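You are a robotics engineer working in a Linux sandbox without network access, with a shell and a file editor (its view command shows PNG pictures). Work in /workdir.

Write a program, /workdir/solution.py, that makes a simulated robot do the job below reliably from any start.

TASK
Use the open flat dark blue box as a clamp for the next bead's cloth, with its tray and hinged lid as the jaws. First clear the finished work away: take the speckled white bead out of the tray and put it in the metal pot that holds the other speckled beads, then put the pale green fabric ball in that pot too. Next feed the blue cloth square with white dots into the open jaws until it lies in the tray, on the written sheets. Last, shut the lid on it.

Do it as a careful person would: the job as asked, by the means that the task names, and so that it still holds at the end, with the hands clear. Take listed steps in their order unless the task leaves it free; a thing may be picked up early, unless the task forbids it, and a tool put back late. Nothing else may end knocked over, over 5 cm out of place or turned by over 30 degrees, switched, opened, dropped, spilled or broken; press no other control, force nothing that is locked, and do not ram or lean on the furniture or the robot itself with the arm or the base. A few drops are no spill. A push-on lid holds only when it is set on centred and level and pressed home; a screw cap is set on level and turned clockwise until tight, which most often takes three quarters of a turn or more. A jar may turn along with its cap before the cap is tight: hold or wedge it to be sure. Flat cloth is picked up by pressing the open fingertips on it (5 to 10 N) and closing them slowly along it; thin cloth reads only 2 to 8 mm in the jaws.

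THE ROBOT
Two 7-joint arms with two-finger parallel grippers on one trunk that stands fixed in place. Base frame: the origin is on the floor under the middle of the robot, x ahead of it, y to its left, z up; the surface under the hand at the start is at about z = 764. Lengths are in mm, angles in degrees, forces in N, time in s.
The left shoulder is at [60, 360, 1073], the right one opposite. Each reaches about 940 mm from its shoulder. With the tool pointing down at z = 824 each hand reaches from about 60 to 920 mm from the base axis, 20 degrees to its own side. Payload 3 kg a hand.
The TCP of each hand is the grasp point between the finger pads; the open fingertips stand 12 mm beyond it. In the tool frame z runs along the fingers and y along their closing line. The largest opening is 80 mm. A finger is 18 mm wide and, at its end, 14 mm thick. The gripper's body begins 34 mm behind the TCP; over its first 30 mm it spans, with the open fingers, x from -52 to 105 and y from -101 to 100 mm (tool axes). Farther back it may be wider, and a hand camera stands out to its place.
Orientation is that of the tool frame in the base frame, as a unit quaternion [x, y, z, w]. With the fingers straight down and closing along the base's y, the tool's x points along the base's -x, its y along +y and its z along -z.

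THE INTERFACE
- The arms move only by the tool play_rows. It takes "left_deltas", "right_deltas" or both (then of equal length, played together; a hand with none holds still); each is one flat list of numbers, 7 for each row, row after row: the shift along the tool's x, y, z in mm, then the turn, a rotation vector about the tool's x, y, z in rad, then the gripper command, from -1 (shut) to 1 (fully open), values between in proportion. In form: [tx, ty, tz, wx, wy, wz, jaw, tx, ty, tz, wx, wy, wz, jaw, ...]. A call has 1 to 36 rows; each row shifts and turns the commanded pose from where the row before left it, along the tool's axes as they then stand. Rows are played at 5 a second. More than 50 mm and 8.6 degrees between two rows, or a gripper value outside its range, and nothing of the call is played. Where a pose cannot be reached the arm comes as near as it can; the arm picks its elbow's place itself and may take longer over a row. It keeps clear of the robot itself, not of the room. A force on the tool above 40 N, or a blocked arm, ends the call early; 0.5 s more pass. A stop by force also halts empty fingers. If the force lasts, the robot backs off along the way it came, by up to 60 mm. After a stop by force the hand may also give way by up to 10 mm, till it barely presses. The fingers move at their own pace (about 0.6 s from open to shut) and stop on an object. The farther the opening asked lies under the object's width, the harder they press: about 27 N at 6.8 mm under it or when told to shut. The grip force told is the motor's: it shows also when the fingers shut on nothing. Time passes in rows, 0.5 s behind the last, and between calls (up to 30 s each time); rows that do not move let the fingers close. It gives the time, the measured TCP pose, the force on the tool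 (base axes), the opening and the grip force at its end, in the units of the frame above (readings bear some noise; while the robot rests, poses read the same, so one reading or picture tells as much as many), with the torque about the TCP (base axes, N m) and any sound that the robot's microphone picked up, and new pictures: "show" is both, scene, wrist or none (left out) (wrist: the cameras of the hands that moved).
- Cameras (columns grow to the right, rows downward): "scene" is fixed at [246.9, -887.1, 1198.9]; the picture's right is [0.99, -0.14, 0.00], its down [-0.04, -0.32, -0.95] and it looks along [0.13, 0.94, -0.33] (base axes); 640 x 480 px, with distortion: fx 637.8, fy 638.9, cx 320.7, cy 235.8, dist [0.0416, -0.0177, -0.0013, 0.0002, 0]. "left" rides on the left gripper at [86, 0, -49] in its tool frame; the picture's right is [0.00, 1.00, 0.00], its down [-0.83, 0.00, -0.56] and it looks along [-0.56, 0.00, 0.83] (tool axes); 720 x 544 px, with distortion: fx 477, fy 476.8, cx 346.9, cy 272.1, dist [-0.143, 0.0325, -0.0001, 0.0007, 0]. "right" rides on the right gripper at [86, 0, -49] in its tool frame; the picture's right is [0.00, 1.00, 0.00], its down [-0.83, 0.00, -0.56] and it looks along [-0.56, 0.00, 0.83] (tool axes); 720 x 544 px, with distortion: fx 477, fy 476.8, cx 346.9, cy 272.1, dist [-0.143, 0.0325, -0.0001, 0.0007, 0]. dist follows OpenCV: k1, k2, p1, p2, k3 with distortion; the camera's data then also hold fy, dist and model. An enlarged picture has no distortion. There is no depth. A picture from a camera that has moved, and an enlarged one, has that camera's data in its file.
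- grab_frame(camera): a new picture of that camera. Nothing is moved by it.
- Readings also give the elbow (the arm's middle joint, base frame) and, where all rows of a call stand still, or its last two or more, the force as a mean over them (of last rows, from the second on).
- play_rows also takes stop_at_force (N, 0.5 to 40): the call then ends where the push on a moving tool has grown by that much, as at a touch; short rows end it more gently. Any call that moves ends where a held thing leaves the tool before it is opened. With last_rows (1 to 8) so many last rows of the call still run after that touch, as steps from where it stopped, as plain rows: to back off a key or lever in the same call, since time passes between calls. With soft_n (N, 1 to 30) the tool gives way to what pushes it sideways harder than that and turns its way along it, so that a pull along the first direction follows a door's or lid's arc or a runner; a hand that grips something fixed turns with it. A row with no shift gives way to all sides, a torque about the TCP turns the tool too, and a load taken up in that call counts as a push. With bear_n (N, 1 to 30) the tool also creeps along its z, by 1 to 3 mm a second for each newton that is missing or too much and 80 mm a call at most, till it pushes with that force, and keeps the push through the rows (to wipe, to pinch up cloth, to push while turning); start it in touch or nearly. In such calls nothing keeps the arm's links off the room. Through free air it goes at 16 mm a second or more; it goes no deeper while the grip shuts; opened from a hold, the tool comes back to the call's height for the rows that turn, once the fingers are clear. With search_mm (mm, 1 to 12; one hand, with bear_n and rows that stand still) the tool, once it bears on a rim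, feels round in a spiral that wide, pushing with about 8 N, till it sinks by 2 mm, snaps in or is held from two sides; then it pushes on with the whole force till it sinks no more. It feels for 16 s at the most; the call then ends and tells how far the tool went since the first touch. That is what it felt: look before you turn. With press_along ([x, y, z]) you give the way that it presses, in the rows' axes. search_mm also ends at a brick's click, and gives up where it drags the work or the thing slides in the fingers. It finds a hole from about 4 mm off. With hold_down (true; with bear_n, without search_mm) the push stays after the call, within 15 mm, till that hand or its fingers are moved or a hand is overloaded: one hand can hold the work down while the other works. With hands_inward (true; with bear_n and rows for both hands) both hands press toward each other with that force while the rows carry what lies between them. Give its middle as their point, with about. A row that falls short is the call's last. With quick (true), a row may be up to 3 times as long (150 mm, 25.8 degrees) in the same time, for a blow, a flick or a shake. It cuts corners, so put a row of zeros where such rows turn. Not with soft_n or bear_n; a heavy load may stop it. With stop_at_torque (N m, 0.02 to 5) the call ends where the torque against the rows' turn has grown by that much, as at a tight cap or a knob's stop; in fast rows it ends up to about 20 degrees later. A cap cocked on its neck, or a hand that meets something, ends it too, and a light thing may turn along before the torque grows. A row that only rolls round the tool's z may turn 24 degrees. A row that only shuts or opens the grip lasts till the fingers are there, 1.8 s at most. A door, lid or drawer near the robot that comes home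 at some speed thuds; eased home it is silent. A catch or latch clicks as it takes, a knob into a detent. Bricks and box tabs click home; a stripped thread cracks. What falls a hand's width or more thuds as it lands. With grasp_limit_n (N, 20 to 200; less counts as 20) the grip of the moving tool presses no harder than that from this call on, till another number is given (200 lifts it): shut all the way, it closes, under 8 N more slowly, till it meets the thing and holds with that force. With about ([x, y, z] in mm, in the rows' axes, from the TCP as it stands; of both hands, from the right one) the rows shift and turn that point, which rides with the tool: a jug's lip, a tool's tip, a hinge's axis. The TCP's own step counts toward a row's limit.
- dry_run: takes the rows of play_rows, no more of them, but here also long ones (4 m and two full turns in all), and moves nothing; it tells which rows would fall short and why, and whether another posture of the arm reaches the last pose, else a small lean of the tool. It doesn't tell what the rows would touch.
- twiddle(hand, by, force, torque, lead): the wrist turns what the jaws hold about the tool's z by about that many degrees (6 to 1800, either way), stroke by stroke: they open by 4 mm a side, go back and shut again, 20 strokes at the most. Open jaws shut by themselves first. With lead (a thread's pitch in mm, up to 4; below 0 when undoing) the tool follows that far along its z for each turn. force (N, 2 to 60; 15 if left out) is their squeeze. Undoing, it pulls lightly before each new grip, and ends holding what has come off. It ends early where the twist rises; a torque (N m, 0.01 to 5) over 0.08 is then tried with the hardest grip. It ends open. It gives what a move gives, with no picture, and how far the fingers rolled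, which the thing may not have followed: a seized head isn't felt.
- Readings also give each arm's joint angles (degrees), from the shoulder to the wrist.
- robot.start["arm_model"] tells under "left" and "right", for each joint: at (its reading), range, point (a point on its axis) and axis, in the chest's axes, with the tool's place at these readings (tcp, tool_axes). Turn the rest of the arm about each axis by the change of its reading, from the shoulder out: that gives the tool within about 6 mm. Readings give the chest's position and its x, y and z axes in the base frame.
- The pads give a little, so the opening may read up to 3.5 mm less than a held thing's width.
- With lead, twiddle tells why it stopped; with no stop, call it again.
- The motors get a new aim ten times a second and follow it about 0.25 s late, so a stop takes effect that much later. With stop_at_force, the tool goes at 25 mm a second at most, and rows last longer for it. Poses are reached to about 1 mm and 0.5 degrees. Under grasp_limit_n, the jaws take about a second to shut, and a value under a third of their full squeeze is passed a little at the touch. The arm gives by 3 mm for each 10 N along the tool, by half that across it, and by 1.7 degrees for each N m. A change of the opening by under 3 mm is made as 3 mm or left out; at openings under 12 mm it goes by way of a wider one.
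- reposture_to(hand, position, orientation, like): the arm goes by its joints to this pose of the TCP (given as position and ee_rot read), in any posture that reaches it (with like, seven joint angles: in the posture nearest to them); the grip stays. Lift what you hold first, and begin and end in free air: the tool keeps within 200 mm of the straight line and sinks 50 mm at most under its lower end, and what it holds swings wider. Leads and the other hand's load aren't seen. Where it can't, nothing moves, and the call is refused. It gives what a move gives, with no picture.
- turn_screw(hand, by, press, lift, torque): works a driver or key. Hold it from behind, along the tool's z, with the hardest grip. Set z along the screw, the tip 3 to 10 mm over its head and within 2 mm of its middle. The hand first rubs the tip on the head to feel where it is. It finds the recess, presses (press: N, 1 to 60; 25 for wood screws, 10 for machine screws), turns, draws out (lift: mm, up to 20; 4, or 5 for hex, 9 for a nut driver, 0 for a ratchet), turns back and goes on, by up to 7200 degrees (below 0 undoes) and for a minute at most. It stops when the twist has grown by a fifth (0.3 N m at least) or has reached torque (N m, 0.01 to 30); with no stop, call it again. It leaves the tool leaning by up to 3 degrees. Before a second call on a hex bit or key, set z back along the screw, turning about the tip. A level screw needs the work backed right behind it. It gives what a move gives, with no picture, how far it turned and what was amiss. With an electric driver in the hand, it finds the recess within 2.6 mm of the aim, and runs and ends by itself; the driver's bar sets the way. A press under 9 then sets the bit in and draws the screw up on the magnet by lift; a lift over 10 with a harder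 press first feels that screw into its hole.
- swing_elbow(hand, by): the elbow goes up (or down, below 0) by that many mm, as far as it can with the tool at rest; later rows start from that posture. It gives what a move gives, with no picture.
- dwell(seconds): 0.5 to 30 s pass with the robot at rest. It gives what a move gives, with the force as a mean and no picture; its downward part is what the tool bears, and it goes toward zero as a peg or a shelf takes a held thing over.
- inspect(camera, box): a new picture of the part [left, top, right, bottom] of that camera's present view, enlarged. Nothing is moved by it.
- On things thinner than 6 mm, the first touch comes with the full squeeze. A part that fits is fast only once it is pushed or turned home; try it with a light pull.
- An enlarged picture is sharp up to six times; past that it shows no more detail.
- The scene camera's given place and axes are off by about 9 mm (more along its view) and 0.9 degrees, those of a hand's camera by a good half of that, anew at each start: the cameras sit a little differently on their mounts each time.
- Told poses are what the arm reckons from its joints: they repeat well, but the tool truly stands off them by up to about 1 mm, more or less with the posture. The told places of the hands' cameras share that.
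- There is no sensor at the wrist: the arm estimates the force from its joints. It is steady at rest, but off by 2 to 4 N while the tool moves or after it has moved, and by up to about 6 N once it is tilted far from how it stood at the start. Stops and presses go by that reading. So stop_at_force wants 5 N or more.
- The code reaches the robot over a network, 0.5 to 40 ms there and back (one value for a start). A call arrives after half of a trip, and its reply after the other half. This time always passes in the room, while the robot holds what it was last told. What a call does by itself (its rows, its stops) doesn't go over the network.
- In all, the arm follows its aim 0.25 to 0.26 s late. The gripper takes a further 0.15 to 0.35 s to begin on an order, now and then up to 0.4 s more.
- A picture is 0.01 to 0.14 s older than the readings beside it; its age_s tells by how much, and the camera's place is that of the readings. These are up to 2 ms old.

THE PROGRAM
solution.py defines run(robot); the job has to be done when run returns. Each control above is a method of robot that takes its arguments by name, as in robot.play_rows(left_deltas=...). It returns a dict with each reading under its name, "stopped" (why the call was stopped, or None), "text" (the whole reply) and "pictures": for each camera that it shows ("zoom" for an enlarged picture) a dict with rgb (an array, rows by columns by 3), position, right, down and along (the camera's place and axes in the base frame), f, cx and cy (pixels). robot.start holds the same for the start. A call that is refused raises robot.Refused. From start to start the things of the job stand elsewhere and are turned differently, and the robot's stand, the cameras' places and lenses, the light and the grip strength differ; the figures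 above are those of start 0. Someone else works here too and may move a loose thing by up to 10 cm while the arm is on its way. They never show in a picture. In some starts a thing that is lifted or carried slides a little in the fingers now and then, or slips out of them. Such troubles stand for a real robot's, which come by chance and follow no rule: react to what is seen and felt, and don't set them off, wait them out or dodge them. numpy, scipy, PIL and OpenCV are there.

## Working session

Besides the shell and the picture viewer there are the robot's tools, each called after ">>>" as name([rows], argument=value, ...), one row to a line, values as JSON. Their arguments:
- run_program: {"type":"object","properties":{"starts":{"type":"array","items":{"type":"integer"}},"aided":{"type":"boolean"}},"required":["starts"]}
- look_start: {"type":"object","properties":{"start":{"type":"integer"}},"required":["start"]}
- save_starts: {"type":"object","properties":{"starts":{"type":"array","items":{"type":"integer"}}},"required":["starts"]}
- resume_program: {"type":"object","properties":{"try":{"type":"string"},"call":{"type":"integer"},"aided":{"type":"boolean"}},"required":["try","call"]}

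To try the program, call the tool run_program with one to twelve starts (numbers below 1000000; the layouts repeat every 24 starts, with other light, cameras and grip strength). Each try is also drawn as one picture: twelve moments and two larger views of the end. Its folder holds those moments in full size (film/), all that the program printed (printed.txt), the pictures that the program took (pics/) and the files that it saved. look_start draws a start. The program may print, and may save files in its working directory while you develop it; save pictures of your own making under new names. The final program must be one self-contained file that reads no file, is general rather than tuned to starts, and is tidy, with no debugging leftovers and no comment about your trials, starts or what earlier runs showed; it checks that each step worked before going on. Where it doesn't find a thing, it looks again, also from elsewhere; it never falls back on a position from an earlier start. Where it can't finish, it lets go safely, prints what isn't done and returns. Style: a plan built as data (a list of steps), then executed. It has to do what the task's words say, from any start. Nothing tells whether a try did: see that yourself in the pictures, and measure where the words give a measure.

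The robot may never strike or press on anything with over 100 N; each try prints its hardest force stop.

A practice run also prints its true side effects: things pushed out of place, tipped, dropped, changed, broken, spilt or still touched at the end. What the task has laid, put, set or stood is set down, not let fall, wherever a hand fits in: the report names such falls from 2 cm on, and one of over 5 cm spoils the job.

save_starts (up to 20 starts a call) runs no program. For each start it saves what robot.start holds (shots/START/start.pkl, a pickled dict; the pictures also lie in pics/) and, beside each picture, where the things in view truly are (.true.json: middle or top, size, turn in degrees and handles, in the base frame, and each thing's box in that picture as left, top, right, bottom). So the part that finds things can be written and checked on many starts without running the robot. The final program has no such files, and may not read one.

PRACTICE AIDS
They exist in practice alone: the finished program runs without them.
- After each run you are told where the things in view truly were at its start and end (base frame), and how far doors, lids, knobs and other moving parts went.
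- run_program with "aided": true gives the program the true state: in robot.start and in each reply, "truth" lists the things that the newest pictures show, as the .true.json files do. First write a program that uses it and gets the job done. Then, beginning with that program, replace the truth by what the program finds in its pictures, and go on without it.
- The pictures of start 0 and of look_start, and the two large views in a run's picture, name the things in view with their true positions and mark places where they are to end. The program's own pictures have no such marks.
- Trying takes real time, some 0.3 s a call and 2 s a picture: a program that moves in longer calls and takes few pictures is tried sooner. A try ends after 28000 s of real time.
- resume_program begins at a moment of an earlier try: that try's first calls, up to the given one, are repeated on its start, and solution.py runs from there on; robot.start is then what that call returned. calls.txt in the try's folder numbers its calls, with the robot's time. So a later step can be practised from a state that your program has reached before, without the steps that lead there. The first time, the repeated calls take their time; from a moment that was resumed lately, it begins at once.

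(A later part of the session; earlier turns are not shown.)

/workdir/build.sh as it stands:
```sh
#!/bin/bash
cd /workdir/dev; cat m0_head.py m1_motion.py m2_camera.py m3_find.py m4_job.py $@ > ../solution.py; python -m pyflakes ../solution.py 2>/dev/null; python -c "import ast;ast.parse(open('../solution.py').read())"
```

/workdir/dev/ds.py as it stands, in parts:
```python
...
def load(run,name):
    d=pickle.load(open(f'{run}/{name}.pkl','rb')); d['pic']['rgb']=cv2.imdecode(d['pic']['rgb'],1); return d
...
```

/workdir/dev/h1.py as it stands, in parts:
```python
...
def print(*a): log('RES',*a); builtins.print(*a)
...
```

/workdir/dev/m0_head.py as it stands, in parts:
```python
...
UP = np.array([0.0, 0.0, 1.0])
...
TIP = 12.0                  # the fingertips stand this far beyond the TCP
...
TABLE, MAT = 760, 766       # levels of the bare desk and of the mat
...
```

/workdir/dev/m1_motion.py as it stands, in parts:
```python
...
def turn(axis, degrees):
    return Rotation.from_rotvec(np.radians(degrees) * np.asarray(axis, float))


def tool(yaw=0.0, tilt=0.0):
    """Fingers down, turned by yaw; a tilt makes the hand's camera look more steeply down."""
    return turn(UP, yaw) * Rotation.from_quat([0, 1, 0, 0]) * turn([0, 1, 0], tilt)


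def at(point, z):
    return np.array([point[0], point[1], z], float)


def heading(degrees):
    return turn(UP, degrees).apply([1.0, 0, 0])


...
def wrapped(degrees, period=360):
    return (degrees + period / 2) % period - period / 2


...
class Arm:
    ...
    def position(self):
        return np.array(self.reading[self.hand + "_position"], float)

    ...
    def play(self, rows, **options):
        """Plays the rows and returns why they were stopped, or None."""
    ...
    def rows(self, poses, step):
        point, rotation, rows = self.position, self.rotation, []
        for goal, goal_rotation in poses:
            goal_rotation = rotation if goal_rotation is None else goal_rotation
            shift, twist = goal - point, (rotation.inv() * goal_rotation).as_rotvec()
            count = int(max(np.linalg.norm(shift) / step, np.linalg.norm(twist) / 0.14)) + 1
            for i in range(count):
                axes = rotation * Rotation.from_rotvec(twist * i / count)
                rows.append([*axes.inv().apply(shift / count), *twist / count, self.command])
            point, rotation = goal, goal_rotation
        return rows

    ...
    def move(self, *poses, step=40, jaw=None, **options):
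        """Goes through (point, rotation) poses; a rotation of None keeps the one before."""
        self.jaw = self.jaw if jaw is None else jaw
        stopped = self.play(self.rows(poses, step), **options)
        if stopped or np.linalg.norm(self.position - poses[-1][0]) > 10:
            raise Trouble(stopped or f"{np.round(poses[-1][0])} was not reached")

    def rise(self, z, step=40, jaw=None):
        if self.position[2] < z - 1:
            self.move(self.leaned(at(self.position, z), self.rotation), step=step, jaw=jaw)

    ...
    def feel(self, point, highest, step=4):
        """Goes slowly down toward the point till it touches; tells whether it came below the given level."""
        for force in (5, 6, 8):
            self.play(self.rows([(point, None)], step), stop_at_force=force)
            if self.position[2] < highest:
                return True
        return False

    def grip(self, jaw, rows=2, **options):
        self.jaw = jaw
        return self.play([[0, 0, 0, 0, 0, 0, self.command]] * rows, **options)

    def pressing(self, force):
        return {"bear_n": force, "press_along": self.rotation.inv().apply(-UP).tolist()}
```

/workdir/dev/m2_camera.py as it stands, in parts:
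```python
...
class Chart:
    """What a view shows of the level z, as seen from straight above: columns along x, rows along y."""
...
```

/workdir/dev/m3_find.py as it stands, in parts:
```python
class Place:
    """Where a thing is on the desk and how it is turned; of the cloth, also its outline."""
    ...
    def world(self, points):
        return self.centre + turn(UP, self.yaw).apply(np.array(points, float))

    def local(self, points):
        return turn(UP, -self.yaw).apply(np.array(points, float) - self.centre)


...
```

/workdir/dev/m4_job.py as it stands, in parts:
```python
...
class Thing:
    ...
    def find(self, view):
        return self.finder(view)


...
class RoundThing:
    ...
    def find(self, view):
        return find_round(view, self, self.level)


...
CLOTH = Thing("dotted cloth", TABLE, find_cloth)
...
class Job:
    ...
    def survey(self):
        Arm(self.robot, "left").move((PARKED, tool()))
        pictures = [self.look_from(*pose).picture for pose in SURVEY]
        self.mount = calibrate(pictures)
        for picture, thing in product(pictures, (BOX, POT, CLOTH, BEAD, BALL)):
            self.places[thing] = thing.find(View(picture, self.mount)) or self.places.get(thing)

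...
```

```bash
cd /workdir; cat dev/lib0.py dev/lib1.py dev/ds.py; for r in runs/019_* runs/020_*; do echo $r $(stat -c %y $r/solution.py | cut -c12-19) $(ls -lt --time-style=+%T $r/*.pkl 2>/dev/null| awk '{print $6}' | sed -n '1p;$p' | tr '\n' ' ') $(stat -c %y $r/film.png | cut -c12-19); done; nproc
```

```text
import numpy as np, pickle, time
from scipy.spatial.transform import Rotation as Rot, Slerp
np.set_printoptions(precision=1, suppress=True)
DOWN = Rot.from_quat([0, 1, 0, 0])
def ori(yaw=0.0, tilt=0.0, roll=0.0):
    return Rot.from_euler('z', yaw, degrees=True) * DOWN * Rot.from_euler('y', tilt, degrees=True)* Rot.from_euler('x', roll, degrees=True)
class Bot:
    def __init__(s, robot):
        s.r = robot; s.st = dict(robot.start); s.truth = {}; s.note(robot.start)
        s.jaw = {h: s.st[h+'_finger_gap'] if s.st[h+'_finger_force']<5 else 0 for h in ('left','right')}
        s.n=0
    def note(s, rep):
        s.st.update({k: v for k, v in rep.items() if v is not None or k=='stopped'})
        tr = rep.get('truth')
        if tr:
            if isinstance(tr, dict): tr = tr.get('things', [])
            for t in tr: s.truth[t['name']] = t
        return rep
    def pos(s, h): return np.array(s.st[h+'_position'], float)
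    def rot(s, h): return Rot.from_quat(s.st[h+'_ee_rot'])
    def rows(s, h, way, jaw=None, mm=40, deg=8, hold=0):
        p, R = s.pos(h), s.rot(h)
        if jaw is not None: s.jaw[h] = jaw
        j = float(np.clip(s.jaw[h]/40-1, -1, 1))
        out = []
        for q, Q in way:
            q = p if q is None else np.array(q, float); Q = R if Q is None else Q
            rv = (R.inv()*Q).as_rotvec()
            n = max(1, int(np.ceil(max(np.linalg.norm(q-p)/mm, np.degrees(np.linalg.norm(rv))/deg))))
            for i in range(n):
                Ri = R*Rot.from_rotvec(rv*i/n)
                out.append([*Ri.inv().apply((q-p)/n), *(rv/n), j])
            p, R = q, Q
        out += [[0,0,0,0,0,0,j]]*hold
        return out
    def play(s, h, rows, **kw):
        for i in range(0, len(rows), 36):
            rep = s.note(s.r.play_rows(**{h+'_deltas': [float(x) for r in rows[i:i+36] for x in r]}, **kw))
            if rep['stopped']: break
        print(f"[{h}] t={rep['t']} p={s.pos(h)} F={rep[h+'_wrist_force']} T={rep[h+'_ft_torque']} gap={rep[h+'_finger_gap']} gf={rep[h+'_finger_force']} q={rep[h+'_joint angles']} stop={rep['stopped']}")
        return rep
    def go(s, h, p=None, R=None, jaw=None, mm=40, deg=8, hold=0, **kw):
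        return s.play(h, s.rows(h, [(p, R)], jaw, mm, deg, hold), **kw)
    def path(s, h, way, jaw=None, mm=40, deg=8, hold=0, **kw):
        return s.play(h, s.rows(h, way, jaw, mm, deg, hold), **kw)
    def grip(s, h, gap, n=2, **kw):
        return s.play(h, s.rows(h, [], gap, hold=n), **kw)
    def look(s, cam, name=None):
        rep = s.note(s.r.grab_frame(camera=cam))
        pic = rep['pictures'][cam]
        if name:
            pickle.dump({'pic':pic,'truth':rep.get('truth'),'st':{k:v for k,v in s.st.items() if k not in('pictures','truth')}}, open(name+'.pkl','wb'))
        return pic
    def T(s, name): return np.array(s.truth[name]['centre'], float)
BEAD,POT,BALL,CLOTH,BOX,LID='finished fabric bead','pot of finished beads','fabric ball','patchwork square','flat box for recipe sheets','lid of the recipe box'
SH={'left':np.array([60.,360,1073]),'right':np.array([60.,-360,1073])}
def radial(h,p): return np.degrees(np.arctan2(p[1]-SH[h][1],p[0]-SH[h][0]))
def lean(h,p,lo=238,hi=690):
    r=np.hypot(*(np.array(p[:2])-SH[h][:2]))
    for a in sorted(np.arange(-30,36,1.0),key=abs):
        t=np.radians(a)
        d=np.hypot(r+207*np.sin(t)-88*np.cos(t), p[2]+207*np.cos(t)+88*np.sin(t)-1073)
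        if lo<=d<=hi: return a
    return None
def lori(h,p,yaw=None,extra=0):
    az=radial(h,p); a=lean(h,p)+extra
    if yaw is None: yaw=az
    ax=np.array([-np.sin(np.radians(az)),np.cos(np.radians(az)),0])
    return Rot.from_rotvec(ax*np.radians(a))*ori(yaw)
def cl(b):
    t=b.truth[CLOTH]; print('   CLOTH',t['centre'],t['own_corners'],'top',t['top_z'],'open',t['lies_open'])
def zoomscene(b,p,half=70):
    c=b.r.start['pictures'].get('scene') if 'scene' in b.r.start.get('pictures',{}) else None
    if c is None:
        if not hasattr(b,'sc'): b.sc=b.look('scene')
        c=b.sc
    d=np.array(p)-c['position']; u=c['cx']+c['f']*d@c['right']/(d@c['along']); v=c['cy']+c['f']*d@c['down']/(d@c['along'])
    u=np.clip(u,half,640-half); v=np.clip(v,half*.75,480-half*.75)
    return b.note(b.r.inspect(camera='scene',box=[int(u-half),int(v-half*.75),int(u+half),int(v+half*.75)]))
def nudge(b,h,d,n=1,hold=0,**kw):
    j=float(np.clip(b.jaw[h]/40-1,-1,1)); v=b.rot(h).inv().apply(np.array(d,float)/n)
    return b.play(h,[[*v,0,0,0,j]]*n+[[0,0,0,0,0,0,j]]*hold,**kw)
LAY={387:0,459:1,434:2,596:3,502:4,431:5,396:7,479:8,378:9,528:10,538:11}
def layout(robot):
    p=robot.start['left_position']
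    if abs(p[0]-596)<1 and p[1]>330: return 6
    return LAY[int(p[0])]
import builtins
_LOG=open('log.txt','w')
def print(*a,**k):
    builtins.print(*a,file=_LOG); _LOG.flush()
def down(b,h): return [float(x) for x in b.rot(h).inv().apply([0,0,-1])]
def touch(b,h,p,R,gap,z=760,bear=7,n=4):
    b.go(h,[p[0],p[1],z+20],R,jaw=gap)
    b.go(h,[p[0],p[1],z+6],R,mm=2,stop_at_force=5)
    return b.grip(h,gap,n=n,bear_n=bear,press_along=down(b,h))
def jaws(b,h,gaps,**kw):
    b.jaw[h]=gaps[-1]
    return b.play(h,[[0,0,0,0,0,0,float(np.clip(g/40-1,-1,1))] for g in gaps],**kw)
def pinch(b,h,p,R,gap,z=760,bear=7,step=4,**kw):
    touch(b,h,p,R,gap,z,bear)
    return jaws(b,h,list(np.arange(gap-step,3.5,-step))+[0,0],bear_n=bear,press_along=down(b,h),**kw)
def spread(b,h,gap,bear=6,step=5):
    g0=b.st[h+'_finger_gap']
    return jaws(b,h,list(np.arange(g0+step,gap-3,step))+[gap,gap],bear_n=bear,press_along=down(b,h))
def cls(b,h,tag):
    b.look(h); t=b.truth[CLOTH]; print('RES',tag,'gap',b.st[h+'_finger_gap'],'gf',b.st[h+'_finger_force'],'z',b.pos(h)[2],'|',t['centre'],[[int(v) for v in c] for c in t['own_corners']],'top',t['top_z'],'open',t['lies_open'])
def bead_away(b):
    h='right'; bead,pot=b.T(BEAD),b.T(POT)
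    b.path(h,[([bead[0]-30,bead[1]-20,1000],ori(30)),([bead[0],bead[1],830],ori(30))],jaw=50)
    b.go(h,[bead[0],bead[1],781],mm=15)
    b.grip(h,0,n=2,grasp_limit_n=20)
    R=lori(h,[pot[0],pot[1],860])
    b.path(h,[([bead[0],bead[1],900],None),([pot[0],pot[1],900],R),([pot[0],pot[1],830],R)])
    b.go(h,[pot[0],pot[1],780],mm=5,stop_at_force=5)
    b.grip(h,34); b.go(h,[pot[0],pot[1],950])
def lidnow(b,tag):
    b.look('scene'); print('RES lid',tag,b.truth[LID]['now'],'box',b.truth[BOX]['centre'],b.truth[BOX]['yaw'],'F',b.st['right_wrist_force'])

def lidpose(H,th,al,g,s,L=140):
    E=np.array(H)+L*np.array([-np.cos(np.radians(th)),0,np.sin(np.radians(th))])
    R=Rot.from_euler('y',-al,degrees=True)*ori(90)
    return E-R.apply([0,g/2,12-s]),R
def shut(b,h):
    b.look('scene'); H=np.array(b.truth[LID]['pivot'])
    p,R=lidpose(H,110,0,0,-25)
    b.path(h,[([b.pos(h)[0],b.pos(h)[1],960],None),(p+[0,0,20],R),(p,R)],jaw=40)
    b.go(h,*lidpose(H,110,0,0,16),mm=10,stop_at_force=8); b.look(h)
    b.path(h,[lidpose(H,th,np.clip(90-th,0,30),20,17) for th in np.arange(105,54,-5)],jaw=20,mm=20,deg=6); lidnow(b,55); zoomscene(b,[420,H[1],840],90)
    b.grip(h,70); lidnow(b,'opened')
    b.path(h,[lidpose(H,th,30,70,np.interp(th,[6,40],[10,15])) for th in np.arange(40,5,-4)],mm=20,deg=6); lidnow(b,8); zoomscene(b,[400,H[1],800],90)
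    p=b.pos(h); b.go(h,p+[-16,0,0],mm=3); lidnow(b,'out'); zoomscene(b,[400,H[1],800],90)
    b.go(h,p+[-36,0,30]); b.go(h,[400,H[1],900],ori(0)); lidnow(b,'end')
import os
START=int(os.getcwd().split('start')[-1].split('_')[0])
import pickle,cv2,numpy as np,glob
np.set_printoptions(precision=1,suppress=True,linewidth=170)
def load(run,name):
    d=pickle.load(open(f'{run}/{name}.pkl','rb')); d['pic']['rgb']=cv2.imdecode(d['pic']['rgb'],1); return d
def sheet(ims,cols,sc,out='/workdir/v/a.png',labels=None):
    ims=[cv2.resize(np.ascontiguousarray(i if i.ndim==3 else np.dstack([i]*3)).astype(np.uint8),None,fx=sc,fy=sc,interpolation=cv2.INTER_AREA) for i in ims]
    H=max(i.shape[0] for i in ims);W=max(i.shape[1] for i in ims);rows=(len(ims)+cols-1)//cols
    M=np.zeros((rows*H,cols*W,3),np.uint8)
    for k,i in enumerate(ims):
        r,c=divmod(k,cols); M[r*H:r*H+i.shape[0],c*W:c*W+i.shape[1]]=i
        if labels: cv2.putText(M,str(labels[k]),(c*W+3,r*H+12),0,0.42,(255,255,0),1)
    cv2.imwrite(out,M[...,::-1])
runs/019_start1009 18:35:19 18:38:26 18:35:24 00:00:00
runs/019_start168 18:35:49 18:41:26 18:35:55 00:00:00
runs/019_start2018 18:35:50 18:38:53 18:35:56 00:00:00
runs/019_start3003 18:36:02 18:39:04 18:36:07 00:00:00
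runs/019_start40012 18:36:04 18:41:50 18:36:10 00:00:00
runs/019_start5021 18:35:19 18:38:24 18:35:24 00:00:00
runs/019_start600006 18:35:31 18:38:31 18:35:35 00:00:00
runs/019_start7015 18:35:31 18:38:42 18:35:35 00:00:00
runs/020_start168 18:43:38 00:00:00
2
```

```bash
cd /workdir; python - <<'E'
import json,glob
f=sorted(glob.glob('shots/0/pics/*scene*.true.json'))[0]
d=json.load(open(f))
T=d if isinstance(d,list) else d.get('things',d)
for t in T:
    if 'patch' in t['name'] or 'box' in t['name'] or 'sheet' in t['name']: print(t)
E
grep -h RES runs/01[0-5]_*/printed.txt | cut -c1-200 | head -120
```

```text
{'name': 'patchwork square', 'centre': [370.0, 390.0, 760.0], 'corners': [[429.0, 339.0, 760.0], [421.0, 449.0, 760.0], [311.0, 441.0, 760.0], [319.0, 331.0, 760.0]], 'top_z': 760.0, 'own_corners': [[311.0, 441.0, 760.0], [319.0, 331.0, 760.0], [429.0, 339.0, 760.0], [421.0, 449.0, 760.0]], 'lies_open': 1.0, 'box': [268, 227, 327, 246]}
{'name': 'flat box for recipe sheets', 'centre': [410.0, 170.0, 766.0], 'size': [148.0, 135.0, 12.0], 'yaw': -90.0, 'tilt': 0, 'foot_top_z': [760.0, 772.0], 'box': [290, 253, 375, 293]}
{'name': 'lid of the recipe box', 'centre': [502.0, 170.0, 837.0], 'handles': [[526.0, 170.0, 904.0]], 'moves': 'turns', 'axis': [0.0, 1.0, 0.0], 'pivot': [478.0, 170.0, 772.0], 'now': 110.0, 'shut_open': [0.0, 110.0], 'box': [360, 187, 406, 282]}
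{'name': 'sewing box lid', 'centre': [642.0, -281.0, 813.0], 'handles': [[558.0, -199.0, 815.0]], 'moves': 'turns', 'axis': [1.0, -0.01, 0.0], 'pivot': [641.0, -358.0, 807.0], 'now': -0.0, 'shut_open': [0.0, 93.0], 'box': [453, 334, 582, 422]}
```

```bash
cd /workdir; ls shots | tr '\n' ' '; python - <<'E'
import json,glob
for k in range(12):
    f=sorted(glob.glob(f'shots/{k}/pics/*scene*.true.json'))[0]
    d=json.load(open(f))
    T=d if isinstance(d,list) else d.get('things',d)
    print(k,[t['centre'] for t in T if 'patchwork sq' in t['name']],end='; ')
    if k==0: TT=T
print()
for t in TT: print(t['name'],t['centre'],t.get('size'))
E
```

```text
0 1 10 11 2 3 4 5 6 7 8 9 0 [[370.0, 390.0, 760.0]]; 1 [[370.0, 290.0, 760.0]]; 2 [[370.0, 340.0, 760.0]]; 3 [[370.0, 290.0, 760.0]]; 4 [[370.0, 290.0, 760.0]]; 5 [[370.0, 340.0, 760.0]]; 6 [[370.0, 340.0, 760.0]]; 7 [[370.0, 340.0, 760.0]]; 8 [[370.0, 290.0, 760.0]]; 9 [[370.0, 390.0, 760.0]]; 10 [[370.0, 340.0, 760.0]]; 11 [[370.0, 340.0, 760.0]]; 
finished fabric bead [388.0, 141.0, 777.0] [26.0, 26.0, 25.0]
pot of finished beads [271.0, -281.0, 790.0] [122.0, 148.0, 61.0]
fabric ball [655.0, 31.0, 781.0] [34.0, 36.0, 30.0]
patchwork square [370.0, 390.0, 760.0] None
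flat box for recipe sheets [410.0, 170.0, 766.0] [148.0, 135.0, 12.0]
lid of the recipe box [502.0, 170.0, 837.0] None
sewing box lid [642.0, -281.0, 813.0] None
bail of the small aluminium pot [775.0, -156.0, 828.0] None
fabric scrap [680.0, -76.0, 766.0] None
stray fabric scrap [634.0, -9.0, 766.0] None
leather thimble [666.0, -25.0, 772.0] [46.0, 25.0, 12.0]
fabric scrap [685.0, -81.0, 766.0] None
fabric scrap [681.0, -69.0, 766.0] None
fabric scrap [688.0, -64.0, 766.0] None
fabric scrap [698.0, -86.0, 766.0] None
fabric scrap [695.0, -74.0, 766.0] None
```

View /workdir/runs/019_start168/film.png

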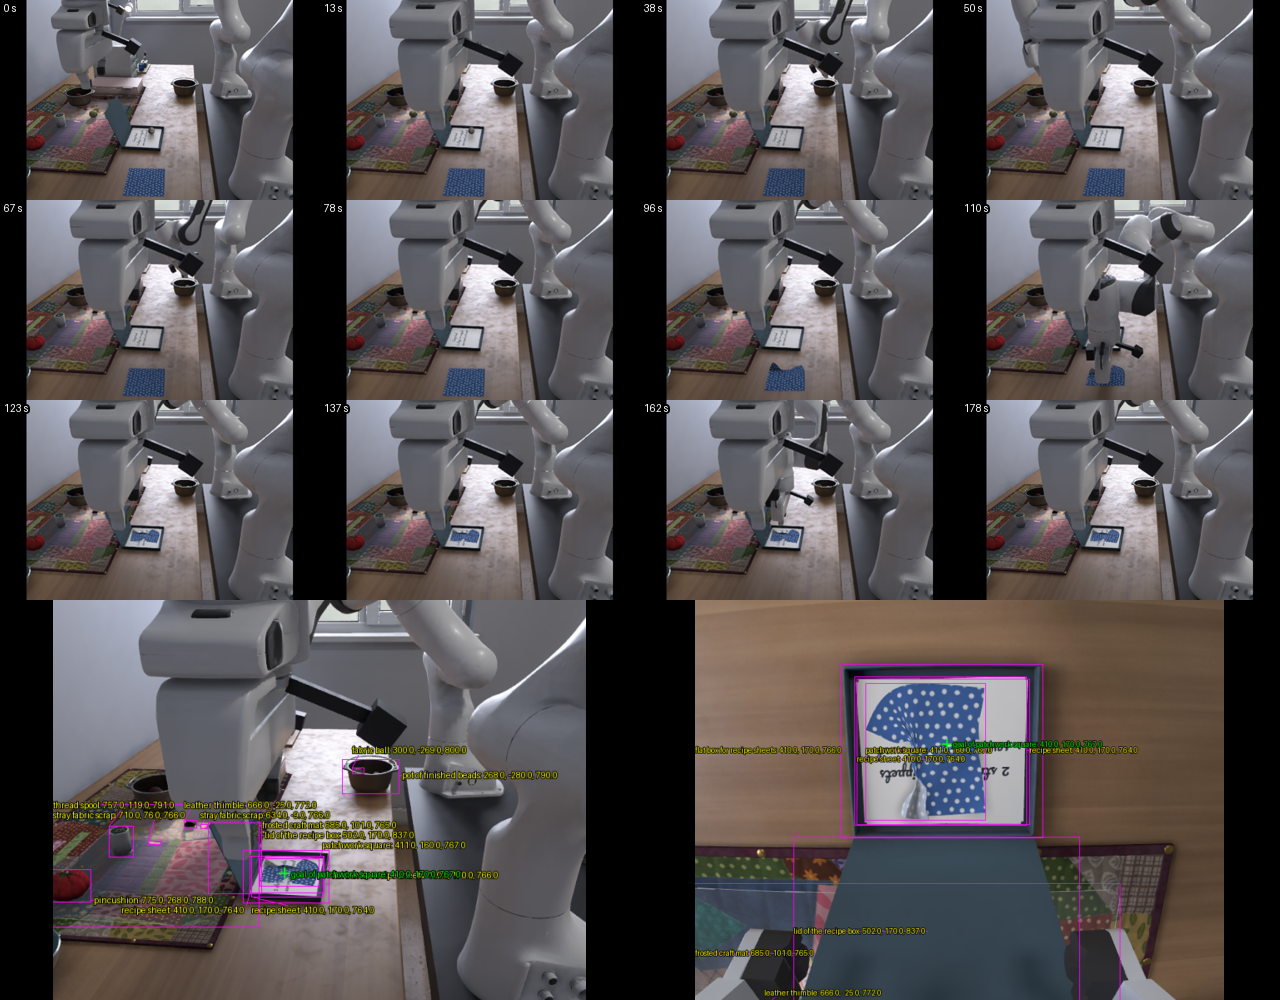

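```bash
cd /workdir; cat > dev/x2.py <<'E'


import os, builtins
START=int(os.getcwd().split('start')[-1].split('_')[0])
_LOG=open('log.txt','w')
def log(*a): builtins.print(*a,file=_LOG); _LOG.flush()
class Spy:
    def __init__(s,r): s.r=r; s.start=r.start; s.Refused=r.Refused; s.truth={}
    def __getattr__(s,name):
        def call(**kw):
            rep=getattr(s.r,name)(**kw)
            for t in rep.get('truth') or []: s.truth[t['name']]=t
            return rep
        return call
VARIANTS=[dict(d=31,g=41),dict(d=38,g=48),dict(d=38,g=40),dict(d=46,g=40),dict(d=56,g=46),dict(d=45,g=55),
          dict(d=34,g=44,roll=2),dict(d=34,g=44,roll=-2)]
def trial(job,robot,way,n,d,g,roll=0,bear=9,slow=0):
    arm=job.arm
    cloth=job.find(CLOTH); was=robot.truth['patchwork square']['lies_open']
    cv2.imwrite(f't{n:02d}.jpg',Chart(job.view,TABLE,[370,270],110).rgb[...,::-1])
    edge=Place(*cloth.centre[:2], way+wrapped(cloth.yaw-way,90))
    o=edge.local(cloth.outline); reach=o[abs(o[:,1])<9,0].max()+0.5
    point=edge.world([reach-d+g/2,0,TABLE+TIP])
    R=turn(heading(edge.yaw+90),roll)*tool(wrapped(edge.yaw+90,180))   # roll>0: outer finger lower
    arm.move((point+70*UP,R),(point+10*UP,None),jaw=g)
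    arm.feel(point-6*UP,point[2]+4,step=2)
    arm.grip(g,4,**arm.pressing(bear)); floor=arm.position[2]
    if slow:
        arm.jaw=0; arm.play([[0,0,0,0,0,0,x/40-1] for x in list(np.arange(g-slow,3.5,-slow))+[0,0]],grasp_limit_n=200,**arm.pressing(bear))
    else: arm.grip(0,grasp_limit_n=200,**arm.pressing(bear))
    gap=arm.gap; out='miss'
    if gap>0.7:
        try:
            arm.move((at(arm.position+12*heading(way),floor+58),None),step=8)
            goal=(268+np.sin(np.radians(way))*(32+55-(d/2+3)))
            arm.move(([370,goal-42*np.sin(np.radians(way)),floor+58],tool()),([370,goal,floor+6],None),step=12)
            out='held' if arm.gap>0.7 else 'gone'
        except Trouble as t: out='slip'
    arm.grip(16); arm.rise(floor+60,step=15)
    return was,gap,out
def run(robot):
    robot=Spy(robot); job=Job(robot); job.survey(); rng=np.random.default_rng(START)
    order=np.concatenate([rng.permutation(len(VARIANTS)) for _ in range(24//len(VARIANTS))])
    for n,k in enumerate(order):
        try: r=trial(job,robot,-90 if n%2==0 else 90,n,**VARIANTS[k])
        except Trouble as t: log('TROUBLE',t); job.arm.rise(900); continue
        log('T',n,k,*r)
E
sed -i 's/goal, goal_rotation in poses:/goal, goal_rotation in poses:/' dev/m1_motion.py; ./build.sh x2.py
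```

```text
(no output)
```

>>> run_program(starts=[25,27,28,32], aided=true)

```text
start 25: the program crashed; ended at 32 s after 18 calls; force stops 0; side effects: square blue is still touched; picture: runs/021_start25/film.png
truly, at the start (base frame, mm): finished fabric bead middle [388.0, 41.0, 777.0], turned -91.0 degrees; pot of finished beads middle [333.0, -426.0, 790.0], turned 64.0 degrees; fabric ball middle [655.0, -70.0, 781.0], turned -90.0 degrees; patchwork square middle [370.0, 290.0, 760.0], its own corners [[311.0, 341.0, 760.0], [319.0, 231.0, 760.0], [429.0, 239.0, 760.0], [421.0, 349.0, 760.0]], 100% lying open; flat box for recipe sheets middle [410.0, 70.0, 766.0], turned -90.0 degrees; lid of the recipe box middle [502.0, 70.0, 837.0], turned to 110.0 degrees (shut 0.0, open 110.0); bail of the small aluminium pot middle [775.0, -256.0, 828.0], turned to -0.0 degrees (shut 0.0, open 165.0); sewing box lid middle [641.0, -381.0, 813.0], turned to -0.0 degrees (shut 0.0, open 93.0); small aluminium pot middle [771.0, -205.0, 796.0], turned -85.0 degrees; fabric scrap middle [685.0, -181.0, 766.0], its own corners [[683.0, -177.0, 767.0], [681.0, -185.0, 766.0], [687.0, -186.0, 766.0], [689.0, -177.0, 766.0]], 100% lying open; fabric scrap middle [680.0, -176.0, 766.0], its own corners [[677.0, -171.0, 766.0], [675.0, -181.0, 766.0], [682.0, -184.0, 766.0], [685.0, -170.0, 767.0]], 100% lying open; fabric scrap middle [698.0, -186.0, 766.0], its own corners [[692.0, -181.0, 766.0], [699.0, -190.0, 766.0], [702.0, -191.0, 766.0], [700.0, -183.0, 766.0]], 100% lying open; fabric scrap middle [681.0, -169.0, 766.0], its own corners [[677.0, -168.0, 766.0], [677.0, -172.0, 766.0], [686.0, -170.0, 766.0], [682.0, -165.0, 766.0]],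 100% lying open; fabric scrap middle [699.0, -181.0, 766.0], its own corners [[694.0, -178.0, 766.0], [694.0, -185.0, 766.0], [704.0, -185.0, 766.0], [705.0, -177.0, 766.0]], 100% lying open; fabric scrap middle [695.0, -174.0, 766.0], its own corners [[686.0, -169.0, 767.0], [684.0, -178.0, 766.0], [703.0, -179.0, 766.0], [709.0, -170.0, 766.0]], 100% lying open; fabric scrap middle [688.0, -164.0, 766.0], its own corners [[685.0, -160.0, 766.0], [685.0, -169.0, 766.0], [690.0, -168.0, 766.0], [692.0, -159.0, 766.0]], 100% lying open
truly, at the end (base frame, mm): fabric ball middle [655.0, -70.0, 781.0], turned -90.0 degrees; patchwork square middle [371.0, 255.0, 778.0], its own corners [[312.0, 284.0, 760.0], [354.0, 201.0, 798.0], [421.0, 225.0, 799.0], [414.0, 300.0, 760.0]], 62% lying open; flat box for recipe sheets middle [410.0, 70.0, 766.0], turned -90.0 degrees; lid of the recipe box middle [502.0, 70.0, 837.0], turned to 110.0 degrees (shut 0.0, open 110.0); recipe sheet middle [410.0, 70.0, 764.0], its own corners [[351.0, 134.0, 764.0], [354.0, 4.0, 764.0], [469.0, 6.0, 764.0], [466.0, 136.0, 764.0]], 100% lying open; recipe sheet middle [410.0, 70.0, 764.0], its own corners [[354.0, 136.0, 764.0], [351.0, 6.0, 764.0], [466.0, 4.0, 764.0], [469.0, 134.0, 764.0]], 100% lying open; glass-headed pin middle [761.0, 183.0, 809.0], turned -47.0 degrees; scrap bowl middle [740.0, 355.0, 782.0], turned -90.0 degrees; frosted craft mat middle [685.0, 0.0, 765.0], turned -90.0 degrees; long darning needle middle [762.0, 149.0, 817.0], turned 56.0 degrees; glass-headed pin middle [779.0, 191.0, 808.0], turned -99.0 degrees; pincushion middle [775.0, 168.0, 788.0], turned -90.0 degrees; finished fabric bead middle [705.0, 477.0, 773.0], turned -90.0 degrees; glass-headed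 pin middle [781.0, 148.0, 809.0], turned 107.0 degrees; threaded needle middle [654.0, -78.0, 787.0], turned 83.0 degrees; glass-headed pin middle [793.0, 178.0, 809.0], turned -150.0 degrees
truly, parts that move: lid of the recipe box turns from 0 (shut) to 110 (open) degrees: 110 at the start, 110 to 110 on the way, 110 at the end; bail of the small aluminium pot turns from 0 (shut) to 165 (open) degrees: -0 at the start, -0 to -0 on the way, -0 at the end; sewing box lid turns from 0 (shut) to 93 (open) degrees: -0 at the start, -0 to -0 on the way, -0 at the end; bail of the pot of finished beads turns from 0 (shut) to 165 (open) degrees: -0 at the start, -0 to -0 on the way, -0 at the end
Traceback (most recent call last):
  File "solution.py", line 815, in run
    try: r=trial(job,robot,-90 if n%2==0 else 90,n,**VARIANTS[k])
           ~~~~~^^^^^^^^^^^^^^^^^^^^^^^^^^^^^^^^^^^^^^^^^^^^^^^^^
  File "solution.py", line 806, in trial
    arm.move(([370,goal-42*np.sin(np.radians(way)),floor+58],tool()),([370,goal,floor+6],None),step=12)
    ~~~~~~~~^^^^^^^^^^^^^^^^^^^^^^^^^^^^^^^^^^^^^^^^^^^^^^^^^^^^^^^^^^^^^^^^^^^^^^^^^^^^^^^^^^^^^^^^^^^
  File "solution.py", line 148, in move
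    stopped = self.play(self.rows(poses, step), **options)
                        ~~~~~~~~~^^^^^^^^^^^^^
  File "solution.py", line 133, in rows
    shift, twist = goal - point, (rotation.inv() * goal_rotation).as_rotvec()
                   ~~~~~^~~~~~~
TypeError: unsupported operand type(s) for -: 'list' and 'list'

start 27: the program crashed; ended at 35 s after 18 calls; force stops 0; side effects: square blue is still touched; picture: runs/021_start27/film.png
truly, at the start (base frame, mm): finished fabric bead middle [388.0, 41.0, 777.0], turned -91.0 degrees; pot of finished beads middle [330.0, -231.0, 790.0], turned 144.0 degrees; fabric ball middle [655.0, -69.0, 781.0], turned -90.0 degrees; patchwork square middle [370.0, 290.0, 760.0], its own corners [[311.0, 341.0, 760.0], [319.0, 231.0, 760.0], [429.0, 239.0, 760.0], [421.0, 349.0, 760.0]], 100% lying open; flat box for recipe sheets middle [410.0, 70.0, 766.0], turned -90.0 degrees; lid of the recipe box middle [502.0, 70.0, 837.0], turned to 110.0 degrees (shut 0.0, open 110.0); bail of the small aluminium pot middle [775.0, -256.0, 828.0], turned to -0.0 degrees (shut 0.0, open 165.0); threaded needle middle [654.0, -78.0, 787.0], turned 83.0 degrees; leather thimble middle [666.0, -125.0, 772.0], turned -82.0 degrees; glass-headed pin middle [761.0, 183.0, 809.0], turned -47.0 degrees; small aluminium pot middle [771.0, -205.0, 796.0], turned -85.0 degrees; glass-headed pin middle [752.0, 166.0, 808.0], turned 4.0 degrees; fabric scrap middle [681.0, -169.0, 766.0], its own corners [[677.0, -168.0, 766.0], [677.0, -172.0, 766.0], [686.0, -169.0, 766.0], [682.0, -165.0, 766.0]], 100% lying open; fabric scrap middle [688.0, -164.0, 766.0], its own corners [[685.0, -160.0, 766.0], [685.0, -169.0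, 766.0], [690.0, -168.0, 766.0], [692.0, -159.0, 766.0]], 100% lying open; fabric scrap middle [680.0, -176.0, 766.0], its own corners [[677.0, -171.0, 766.0], [675.0, -181.0, 766.0], [682.0, -184.0, 766.0], [685.0, -170.0, 767.0]], 100% lying open; fabric scrap middle [698.0, -158.0, 766.0], its own corners [[693.0, -157.0, 766.0], [693.0, -162.0, 766.0], [703.0, -162.0, 766.0], [702.0, -152.0, 766.0]], 100% lying open
truly, at the end (base frame, mm): finished fabric bead middle [388.0, 41.0, 777.0], turned -91.0 degrees; pot of finished beads middle [330.0, -231.0, 790.0], turned 144.0 degrees; fabric ball middle [655.0, -69.0, 781.0], turned -90.0 degrees; patchwork square middle [372.0, 244.0, 787.0], its own corners [[310.0, 270.0, 760.0], [379.0, 225.0, 786.0], [406.0, 204.0, 815.0], [419.0, 286.0, 760.0]], 57% lying open; flat box for recipe sheets middle [410.0, 70.0, 766.0], turned -90.0 degrees; lid of the recipe box middle [502.0, 70.0, 837.0], turned to 110.0 degrees (shut 0.0, open 110.0); recipe sheet middle [410.0, 70.0, 764.0], its own corners [[351.0, 134.0, 764.0], [354.0, 4.0, 764.0], [469.0, 6.0, 764.0], [466.0, 136.0, 764.0]], 100% lying open; recipe sheet middle [410.0, 70.0, 764.0], its own corners [[354.0, 136.0, 764.0], [351.0, 6.0, 764.0], [466.0, 4.0, 764.0], [469.0, 134.0, 764.0]], 100% lying open; glass-headed pin middle [752.0, 166.0, 808.0], turned 4.0 degrees; scrap bowl middle [740.0, 355.0, 782.0], turned -90.0 degrees; glass-headed pin middle [761.0, 183.0, 809.0], turned -47.0 degrees; frosted craft mat middle [685.0, 0.0, 765.0], turned -90.0 degrees; long darning needle middle [762.0, 149.0, 817.0], turned 56.0 degrees; glass-headed pin middle [779.0, 191.0, 808.0], turned -99.0 degrees; pincushion middle [775.0, 168.0, 788.0], turned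 -90.0 degrees; finished fabric bead middle [705.0, 477.0, 773.0], turned -90.0 degrees
truly, parts that move: lid of the recipe box turns from 0 (shut) to 110 (open) degrees: 110 at the start, 110 to 110 on the way, 110 at the end; bail of the small aluminium pot turns from 0 (shut) to 165 (open) degrees: -0 at the start, -0 to -0 on the way, -0 at the end; bail of the pot of finished beads turns from 0 (shut) to 165 (open) degrees: -0 at the start, -0 to -0 on the way, -0 at the end; sewing box lid turns from 0 (shut) to 93 (open) degrees: -0 at the start, -0 to -0 on the way, -0 at the end
Traceback (most recent call last):
  File "solution.py", line 815, in run
    try: r=trial(job,robot,-90 if n%2==0 else 90,n,**VARIANTS[k])
           ~~~~~^^^^^^^^^^^^^^^^^^^^^^^^^^^^^^^^^^^^^^^^^^^^^^^^^
  File "solution.py", line 806, in trial
    arm.move(([370,goal-42*np.sin(np.radians(way)),floor+58],tool()),([370,goal,floor+6],None),step=12)
    ~~~~~~~~^^^^^^^^^^^^^^^^^^^^^^^^^^^^^^^^^^^^^^^^^^^^^^^^^^^^^^^^^^^^^^^^^^^^^^^^^^^^^^^^^^^^^^^^^^^
  File "solution.py", line 148, in move
    stopped = self.play(self.rows(poses, step), **options)
                        ~~~~~~~~~^^^^^^^^^^^^^
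  File "solution.py", line 133, in rows
    shift, twist = goal - point, (rotation.inv() * goal_rotation).as_rotvec()
                   ~~~~~^~~~~~~
TypeError: unsupported operand type(s) for -: 'list' and 'list'

start 28: the program crashed; ended at 36 s after 18 calls; force stops 0; side effects: square blue is still touched; picture: runs/021_start28/film.png
truly, at the start (base frame, mm): finished fabric bead middle [388.0, 41.0, 777.0], turned -91.0 degrees; pot of finished beads middle [306.0, -409.0, 790.0], turned 168.0 degrees; fabric ball middle [655.0, -69.0, 781.0], turned -90.0 degrees; patchwork square middle [370.0, 290.0, 760.0], its own corners [[311.0, 341.0, 760.0], [319.0, 231.0, 760.0], [429.0, 239.0, 760.0], [421.0, 349.0, 760.0]], 100% lying open; flat box for recipe sheets middle [410.0, 70.0, 766.0], turned -90.0 degrees; lid of the recipe box middle [502.0, 70.0, 837.0], turned to 110.0 degrees (shut 0.0, open 110.0); stray fabric scrap middle [634.0, -109.0, 766.0], its own corners [[628.0, -95.0, 766.0], [627.0, -117.0, 766.0], [639.0, -118.0, 766.0], [640.0, -107.0, 766.0]], 100% lying open; leather thimble middle [666.0, -125.0, 772.0], turned -82.0 degrees; fabric scrap middle [680.0, -176.0, 766.0], its own corners [[677.0, -171.0, 766.0], [675.0, -181.0, 766.0], [682.0, -184.0, 766.0], [685.0, -170.0, 767.0]], 100% lying open; fabric scrap middle [681.0, -169.0, 766.0], its own corners [[677.0, -168.0, 766.0], [677.0, -172.0, 766.0], [686.0, -169.0, 766.0], [682.0, -165.0, 766.0]], 100% lying open; fabric scrap middle [685.0, -181.0, 766.0], its own corners [[683.0, -177.0, 767.0], [681.0, -185.0, 766.0], [687.0, -186.0, 766.0], [689.0, -177.0, 766.0]], 100% lying open; fabric scrap middle [688.0, -164.0, 766.0], its own corners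 [[685.0, -160.0, 766.0], [685.0, -169.0, 766.0], [690.0, -168.0, 766.0], [692.0, -159.0, 766.0]], 100% lying open; sewing box lid middle [642.0, -381.0, 813.0], turned to -0.0 degrees (shut 0.0, open 93.0); fabric scrap middle [695.0, -174.0, 766.0], its own corners [[686.0, -169.0, 767.0], [684.0, -178.0, 766.0], [703.0, -179.0, 766.0], [709.0, -170.0, 766.0]], 100% lying open; fabric scrap middle [698.0, -186.0, 766.0], its own corners [[692.0, -181.0, 766.0], [699.0, -190.0, 766.0], [702.0, -191.0, 766.0], [700.0, -183.0, 766.0]], 100% lying open; fabric scrap middle [698.0, -158.0, 766.0], its own corners [[693.0, -157.0, 766.0], [693.0, -162.0, 766.0], [703.0, -162.0, 766.0], [702.0, -152.0, 766.0]], 100% lying open
truly, at the end (base frame, mm): finished fabric bead middle [388.0, 41.0, 777.0], turned -91.0 degrees; pot of finished beads middle [306.0, -409.0, 790.0], turned 168.0 degrees; fabric ball middle [655.0, -69.0, 781.0], turned -90.0 degrees; patchwork square middle [372.0, 242.0, 792.0], its own corners [[312.0, 266.0, 760.0], [357.0, 200.0, 812.0], [395.0, 203.0, 810.0], [421.0, 283.0, 760.0]], 60% lying open; flat box for recipe sheets middle [410.0, 70.0, 766.0], turned -90.0 degrees; lid of the recipe box middle [502.0, 70.0, 837.0], turned to 110.0 degrees (shut 0.0, open 110.0); recipe sheet middle [410.0, 70.0, 764.0], its own corners [[351.0, 134.0, 764.0], [354.0, 4.0, 764.0], [469.0, 6.0, 764.0], [466.0, 136.0, 764.0]], 100% lying open; recipe sheet middle [410.0, 70.0, 764.0], its own corners [[354.0, 136.0, 764.0], [351.0, 6.0, 764.0], [466.0, 4.0, 764.0], [469.0, 134.0, 764.0]], 100% lying open; scrap bowl middle [740.0, 355.0, 782.0], turned -90.0 degrees; frosted craft mat middle [685.0, 0.0, 765.0], turned -90.0 degrees; long darning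 needle middle [762.0, 149.0, 817.0], turned 56.0 degrees; glass-headed pin middle [779.0, 191.0, 808.0], turned -99.0 degrees; pincushion middle [775.0, 168.0, 788.0], turned -90.0 degrees; finished fabric bead middle [705.0, 477.0, 773.0], turned -90.0 degrees; glass-headed pin middle [781.0, 149.0, 809.0], turned 107.0 degrees; glass-headed pin middle [793.0, 178.0, 809.0], turned -150.0 degrees
truly, parts that move: lid of the recipe box turns from 0 (shut) to 110 (open) degrees: 110 at the start, 110 to 110 on the way, 110 at the end; sewing box lid turns from 0 (shut) to 93 (open) degrees: -0 at the start, -0 to -0 on the way, -0 at the end; bail of the pot of finished beads turns from 0 (shut) to 165 (open) degrees: -0 at the start, -0 to -0 on the way, -0 at the end; bail of the small aluminium pot turns from 0 (shut) to 165 (open) degrees: -0 at the start, -0 to -0 on the way, -0 at the end
Traceback (most recent call last):
  File "solution.py", line 815, in run
    try: r=trial(job,robot,-90 if n%2==0 else 90,n,**VARIANTS[k])
           ~~~~~^^^^^^^^^^^^^^^^^^^^^^^^^^^^^^^^^^^^^^^^^^^^^^^^^
  File "solution.py", line 806, in trial
    arm.move(([370,goal-42*np.sin(np.radians(way)),floor+58],tool()),([370,goal,floor+6],None),step=12)
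    ~~~~~~~~^^^^^^^^^^^^^^^^^^^^^^^^^^^^^^^^^^^^^^^^^^^^^^^^^^^^^^^^^^^^^^^^^^^^^^^^^^^^^^^^^^^^^^^^^^^
  File "solution.py", line 148, in move
    stopped = self.play(self.rows(poses, step), **options)
                        ~~~~~~~~~^^^^^^^^^^^^^
  File "solution.py", line 133, in rows
    shift, twist = goal - point, (rotation.inv() * goal_rotation).as_rotvec()
                   ~~~~~^~~~~~~
TypeError: unsupported operand type(s) for -: 'list' and 'list'

start 32: the program crashed; ended at 46 s after 26 calls; force stops 0; side effects: square blue is still touched; picture: runs/021_start32/film.png
truly, at the start (base frame, mm): finished fabric bead middle [388.0, 41.0, 777.0], turned -91.0 degrees; pot of finished beads middle [335.0, -367.0, 790.0], turned -29.0 degrees; fabric ball middle [655.0, -70.0, 781.0], turned -90.0 degrees; patchwork square middle [370.0, 290.0, 760.0], its own corners [[311.0, 341.0, 760.0], [319.0, 231.0, 760.0], [429.0, 239.0, 760.0], [421.0, 349.0, 760.0]], 100% lying open; flat box for recipe sheets middle [410.0, 70.0, 766.0], turned -90.0 degrees; lid of the recipe box middle [502.0, 70.0, 837.0], turned to 110.0 degrees (shut 0.0, open 110.0); stray fabric scrap middle [634.0, -109.0, 766.0], its own corners [[628.0, -95.0, 766.0], [627.0, -117.0, 766.0], [639.0, -118.0, 766.0], [640.0, -107.0, 766.0]], 100% lying open; leather thimble middle [666.0, -125.0, 772.0], turned -82.0 degrees; fabric scrap middle [680.0, -176.0, 766.0], its own corners [[677.0, -171.0, 766.0], [675.0, -181.0, 766.0], [682.0, -184.0, 766.0], [685.0, -170.0, 767.0]], 100% lying open; fabric scrap middle [681.0, -169.0, 766.0], its own corners [[677.0, -168.0, 766.0], [677.0, -172.0, 766.0], [686.0, -170.0, 766.0], [682.0, -165.0, 766.0]],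 100% lying open; fabric scrap middle [685.0, -181.0, 766.0], its own corners [[683.0, -177.0, 767.0], [681.0, -185.0, 766.0], [687.0, -186.0, 766.0], [689.0, -177.0, 766.0]], 100% lying open; fabric scrap middle [688.0, -164.0, 766.0], its own corners [[685.0, -160.0, 766.0], [685.0, -169.0, 766.0], [690.0, -168.0, 766.0], [692.0, -159.0, 766.0]], 100% lying open; fabric scrap middle [695.0, -174.0, 766.0], its own corners [[686.0, -169.0, 767.0], [684.0, -178.0, 766.0], [703.0, -179.0, 766.0], [709.0, -170.0, 766.0]], 100% lying open; fabric scrap middle [698.0, -158.0, 766.0], its own corners [[693.0, -157.0, 766.0], [693.0, -163.0, 766.0], [703.0, -162.0, 766.0], [702.0, -152.0, 766.0]], 100% lying open; fabric scrap middle [698.0, -186.0, 766.0], its own corners [[692.0, -181.0, 766.0], [699.0, -190.0, 766.0], [702.0, -191.0, 766.0], [700.0, -183.0, 766.0]], 100% lying open; fabric scrap middle [699.0, -166.0, 766.0], its own corners [[690.0, -161.0, 766.0], [687.0, -171.0, 766.0], [710.0, -172.0, 766.0], [710.0, -161.0, 766.0]], 100% lying open
truly, at the end (base frame, mm): finished fabric bead middle [388.0, 41.0, 777.0], turned -91.0 degrees; pot of finished beads middle [335.0, -367.0, 790.0], turned -29.0 degrees; fabric ball middle [655.0, -70.0, 781.0], turned -90.0 degrees; patchwork square middle [369.0, 324.0, 791.0], its own corners [[322.0, 352.0, 818.0], [321.0, 282.0, 760.0], [430.0, 298.0, 760.0], [393.0, 369.0, 813.0]], 59% lying open; flat box for recipe sheets middle [410.0, 70.0, 766.0], turned -90.0 degrees; lid of the recipe box middle [502.0, 70.0, 837.0], turned to 110.0 degrees (shut 0.0, open 110.0); recipe sheet middle [410.0, 70.0, 764.0], its own corners [[351.0, 134.0, 764.0], [354.0, 4.0, 764.0], [469.0, 6.0, 764.0], [466.0, 136.0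, 764.0]], 100% lying open; recipe sheet middle [410.0, 70.0, 764.0], its own corners [[354.0, 136.0, 764.0], [351.0, 6.0, 764.0], [466.0, 4.0, 764.0], [469.0, 134.0, 764.0]], 100% lying open; finished fabric bead middle [705.0, 477.0, 773.0], turned -90.0 degrees; scrap bowl middle [740.0, 355.0, 782.0], turned -90.0 degrees; craft scale tare button middle [674.0, 580.0, 779.0], slid to -0.0 (shut 0.0, open 2.0); glass-headed pin middle [752.0, 166.0, 808.0], turned 4.0 degrees; glass-headed pin middle [761.0, 183.0, 809.0], turned -47.0 degrees; long darning needle middle [762.0, 149.0, 817.0], turned 56.0 degrees; pincushion middle [775.0, 168.0, 788.0], turned -90.0 degrees
truly, parts that move: lid of the recipe box turns from 0 (shut) to 110 (open) degrees: 110 at the start, 110 to 110 on the way, 110 at the end; bail of the pot of finished beads turns from 0 (shut) to 165 (open) degrees: -0 at the start, -0 to -0 on the way, -0 at the end; sewing box lid turns from 0 (shut) to 93 (open) degrees: -0 at the start, -0 to -0 on the way, -0 at the end; bail of the small aluminium pot turns from 0 (shut) to 165 (open) degrees: -0 at the start, -0 to -0 on the way, -0 at the end; craft scale tare button slides from 0 (shut) to 2 (open) mm: -0 at the start, -0 to -0 on the way, -0 at the end
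Traceback (most recent call last):
  File "solution.py", line 815, in run
    try: r=trial(job,robot,-90 if n%2==0 else 90,n,**VARIANTS[k])
           ~~~~~^^^^^^^^^^^^^^^^^^^^^^^^^^^^^^^^^^^^^^^^^^^^^^^^^
  File "solution.py", line 806, in trial
    arm.move(([370,goal-42*np.sin(np.radians(way)),floor+58],tool()),([370,goal,floor+6],None),step=12)
    ~~~~~~~~^^^^^^^^^^^^^^^^^^^^^^^^^^^^^^^^^^^^^^^^^^^^^^^^^^^^^^^^^^^^^^^^^^^^^^^^^^^^^^^^^^^^^^^^^^^
  File "solution.py", line 148, in move
    stopped = self.play(self.rows(poses, step), **options)
                        ~~~~~~~~~^^^^^^^^^^^^^
  File "solution.py", line 133, in rows
    shift, twist = goal - point, (rotation.inv() * goal_rotation).as_rotvec()
                   ~~~~~^~~~~~~
TypeError: unsupported operand type(s) for -: 'list' and 'list'
```

```bash
cd /workdir; sed -i 's/arm.move((\[370,goal-42\*np.sin(np.radians(way)),floor+58\],tool()),(\[370,goal,floor+6\],None),step=12)/arm.move((at([370,goal-42*np.sin(np.radians(way))],floor+58),tool()),(at([370,goal],floor+6),None),step=12)/' dev/x2.py; grep -n 'at(\[370' dev/x2.py | cut -c1-80; ./build.sh x2.py; cat runs/021_start32/log.txt
```

```text
36:            arm.move((at([370,goal-42*np.sin(np.radians(way))],floor+58),tool
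T 0 7 1.0 0.0 miss
```

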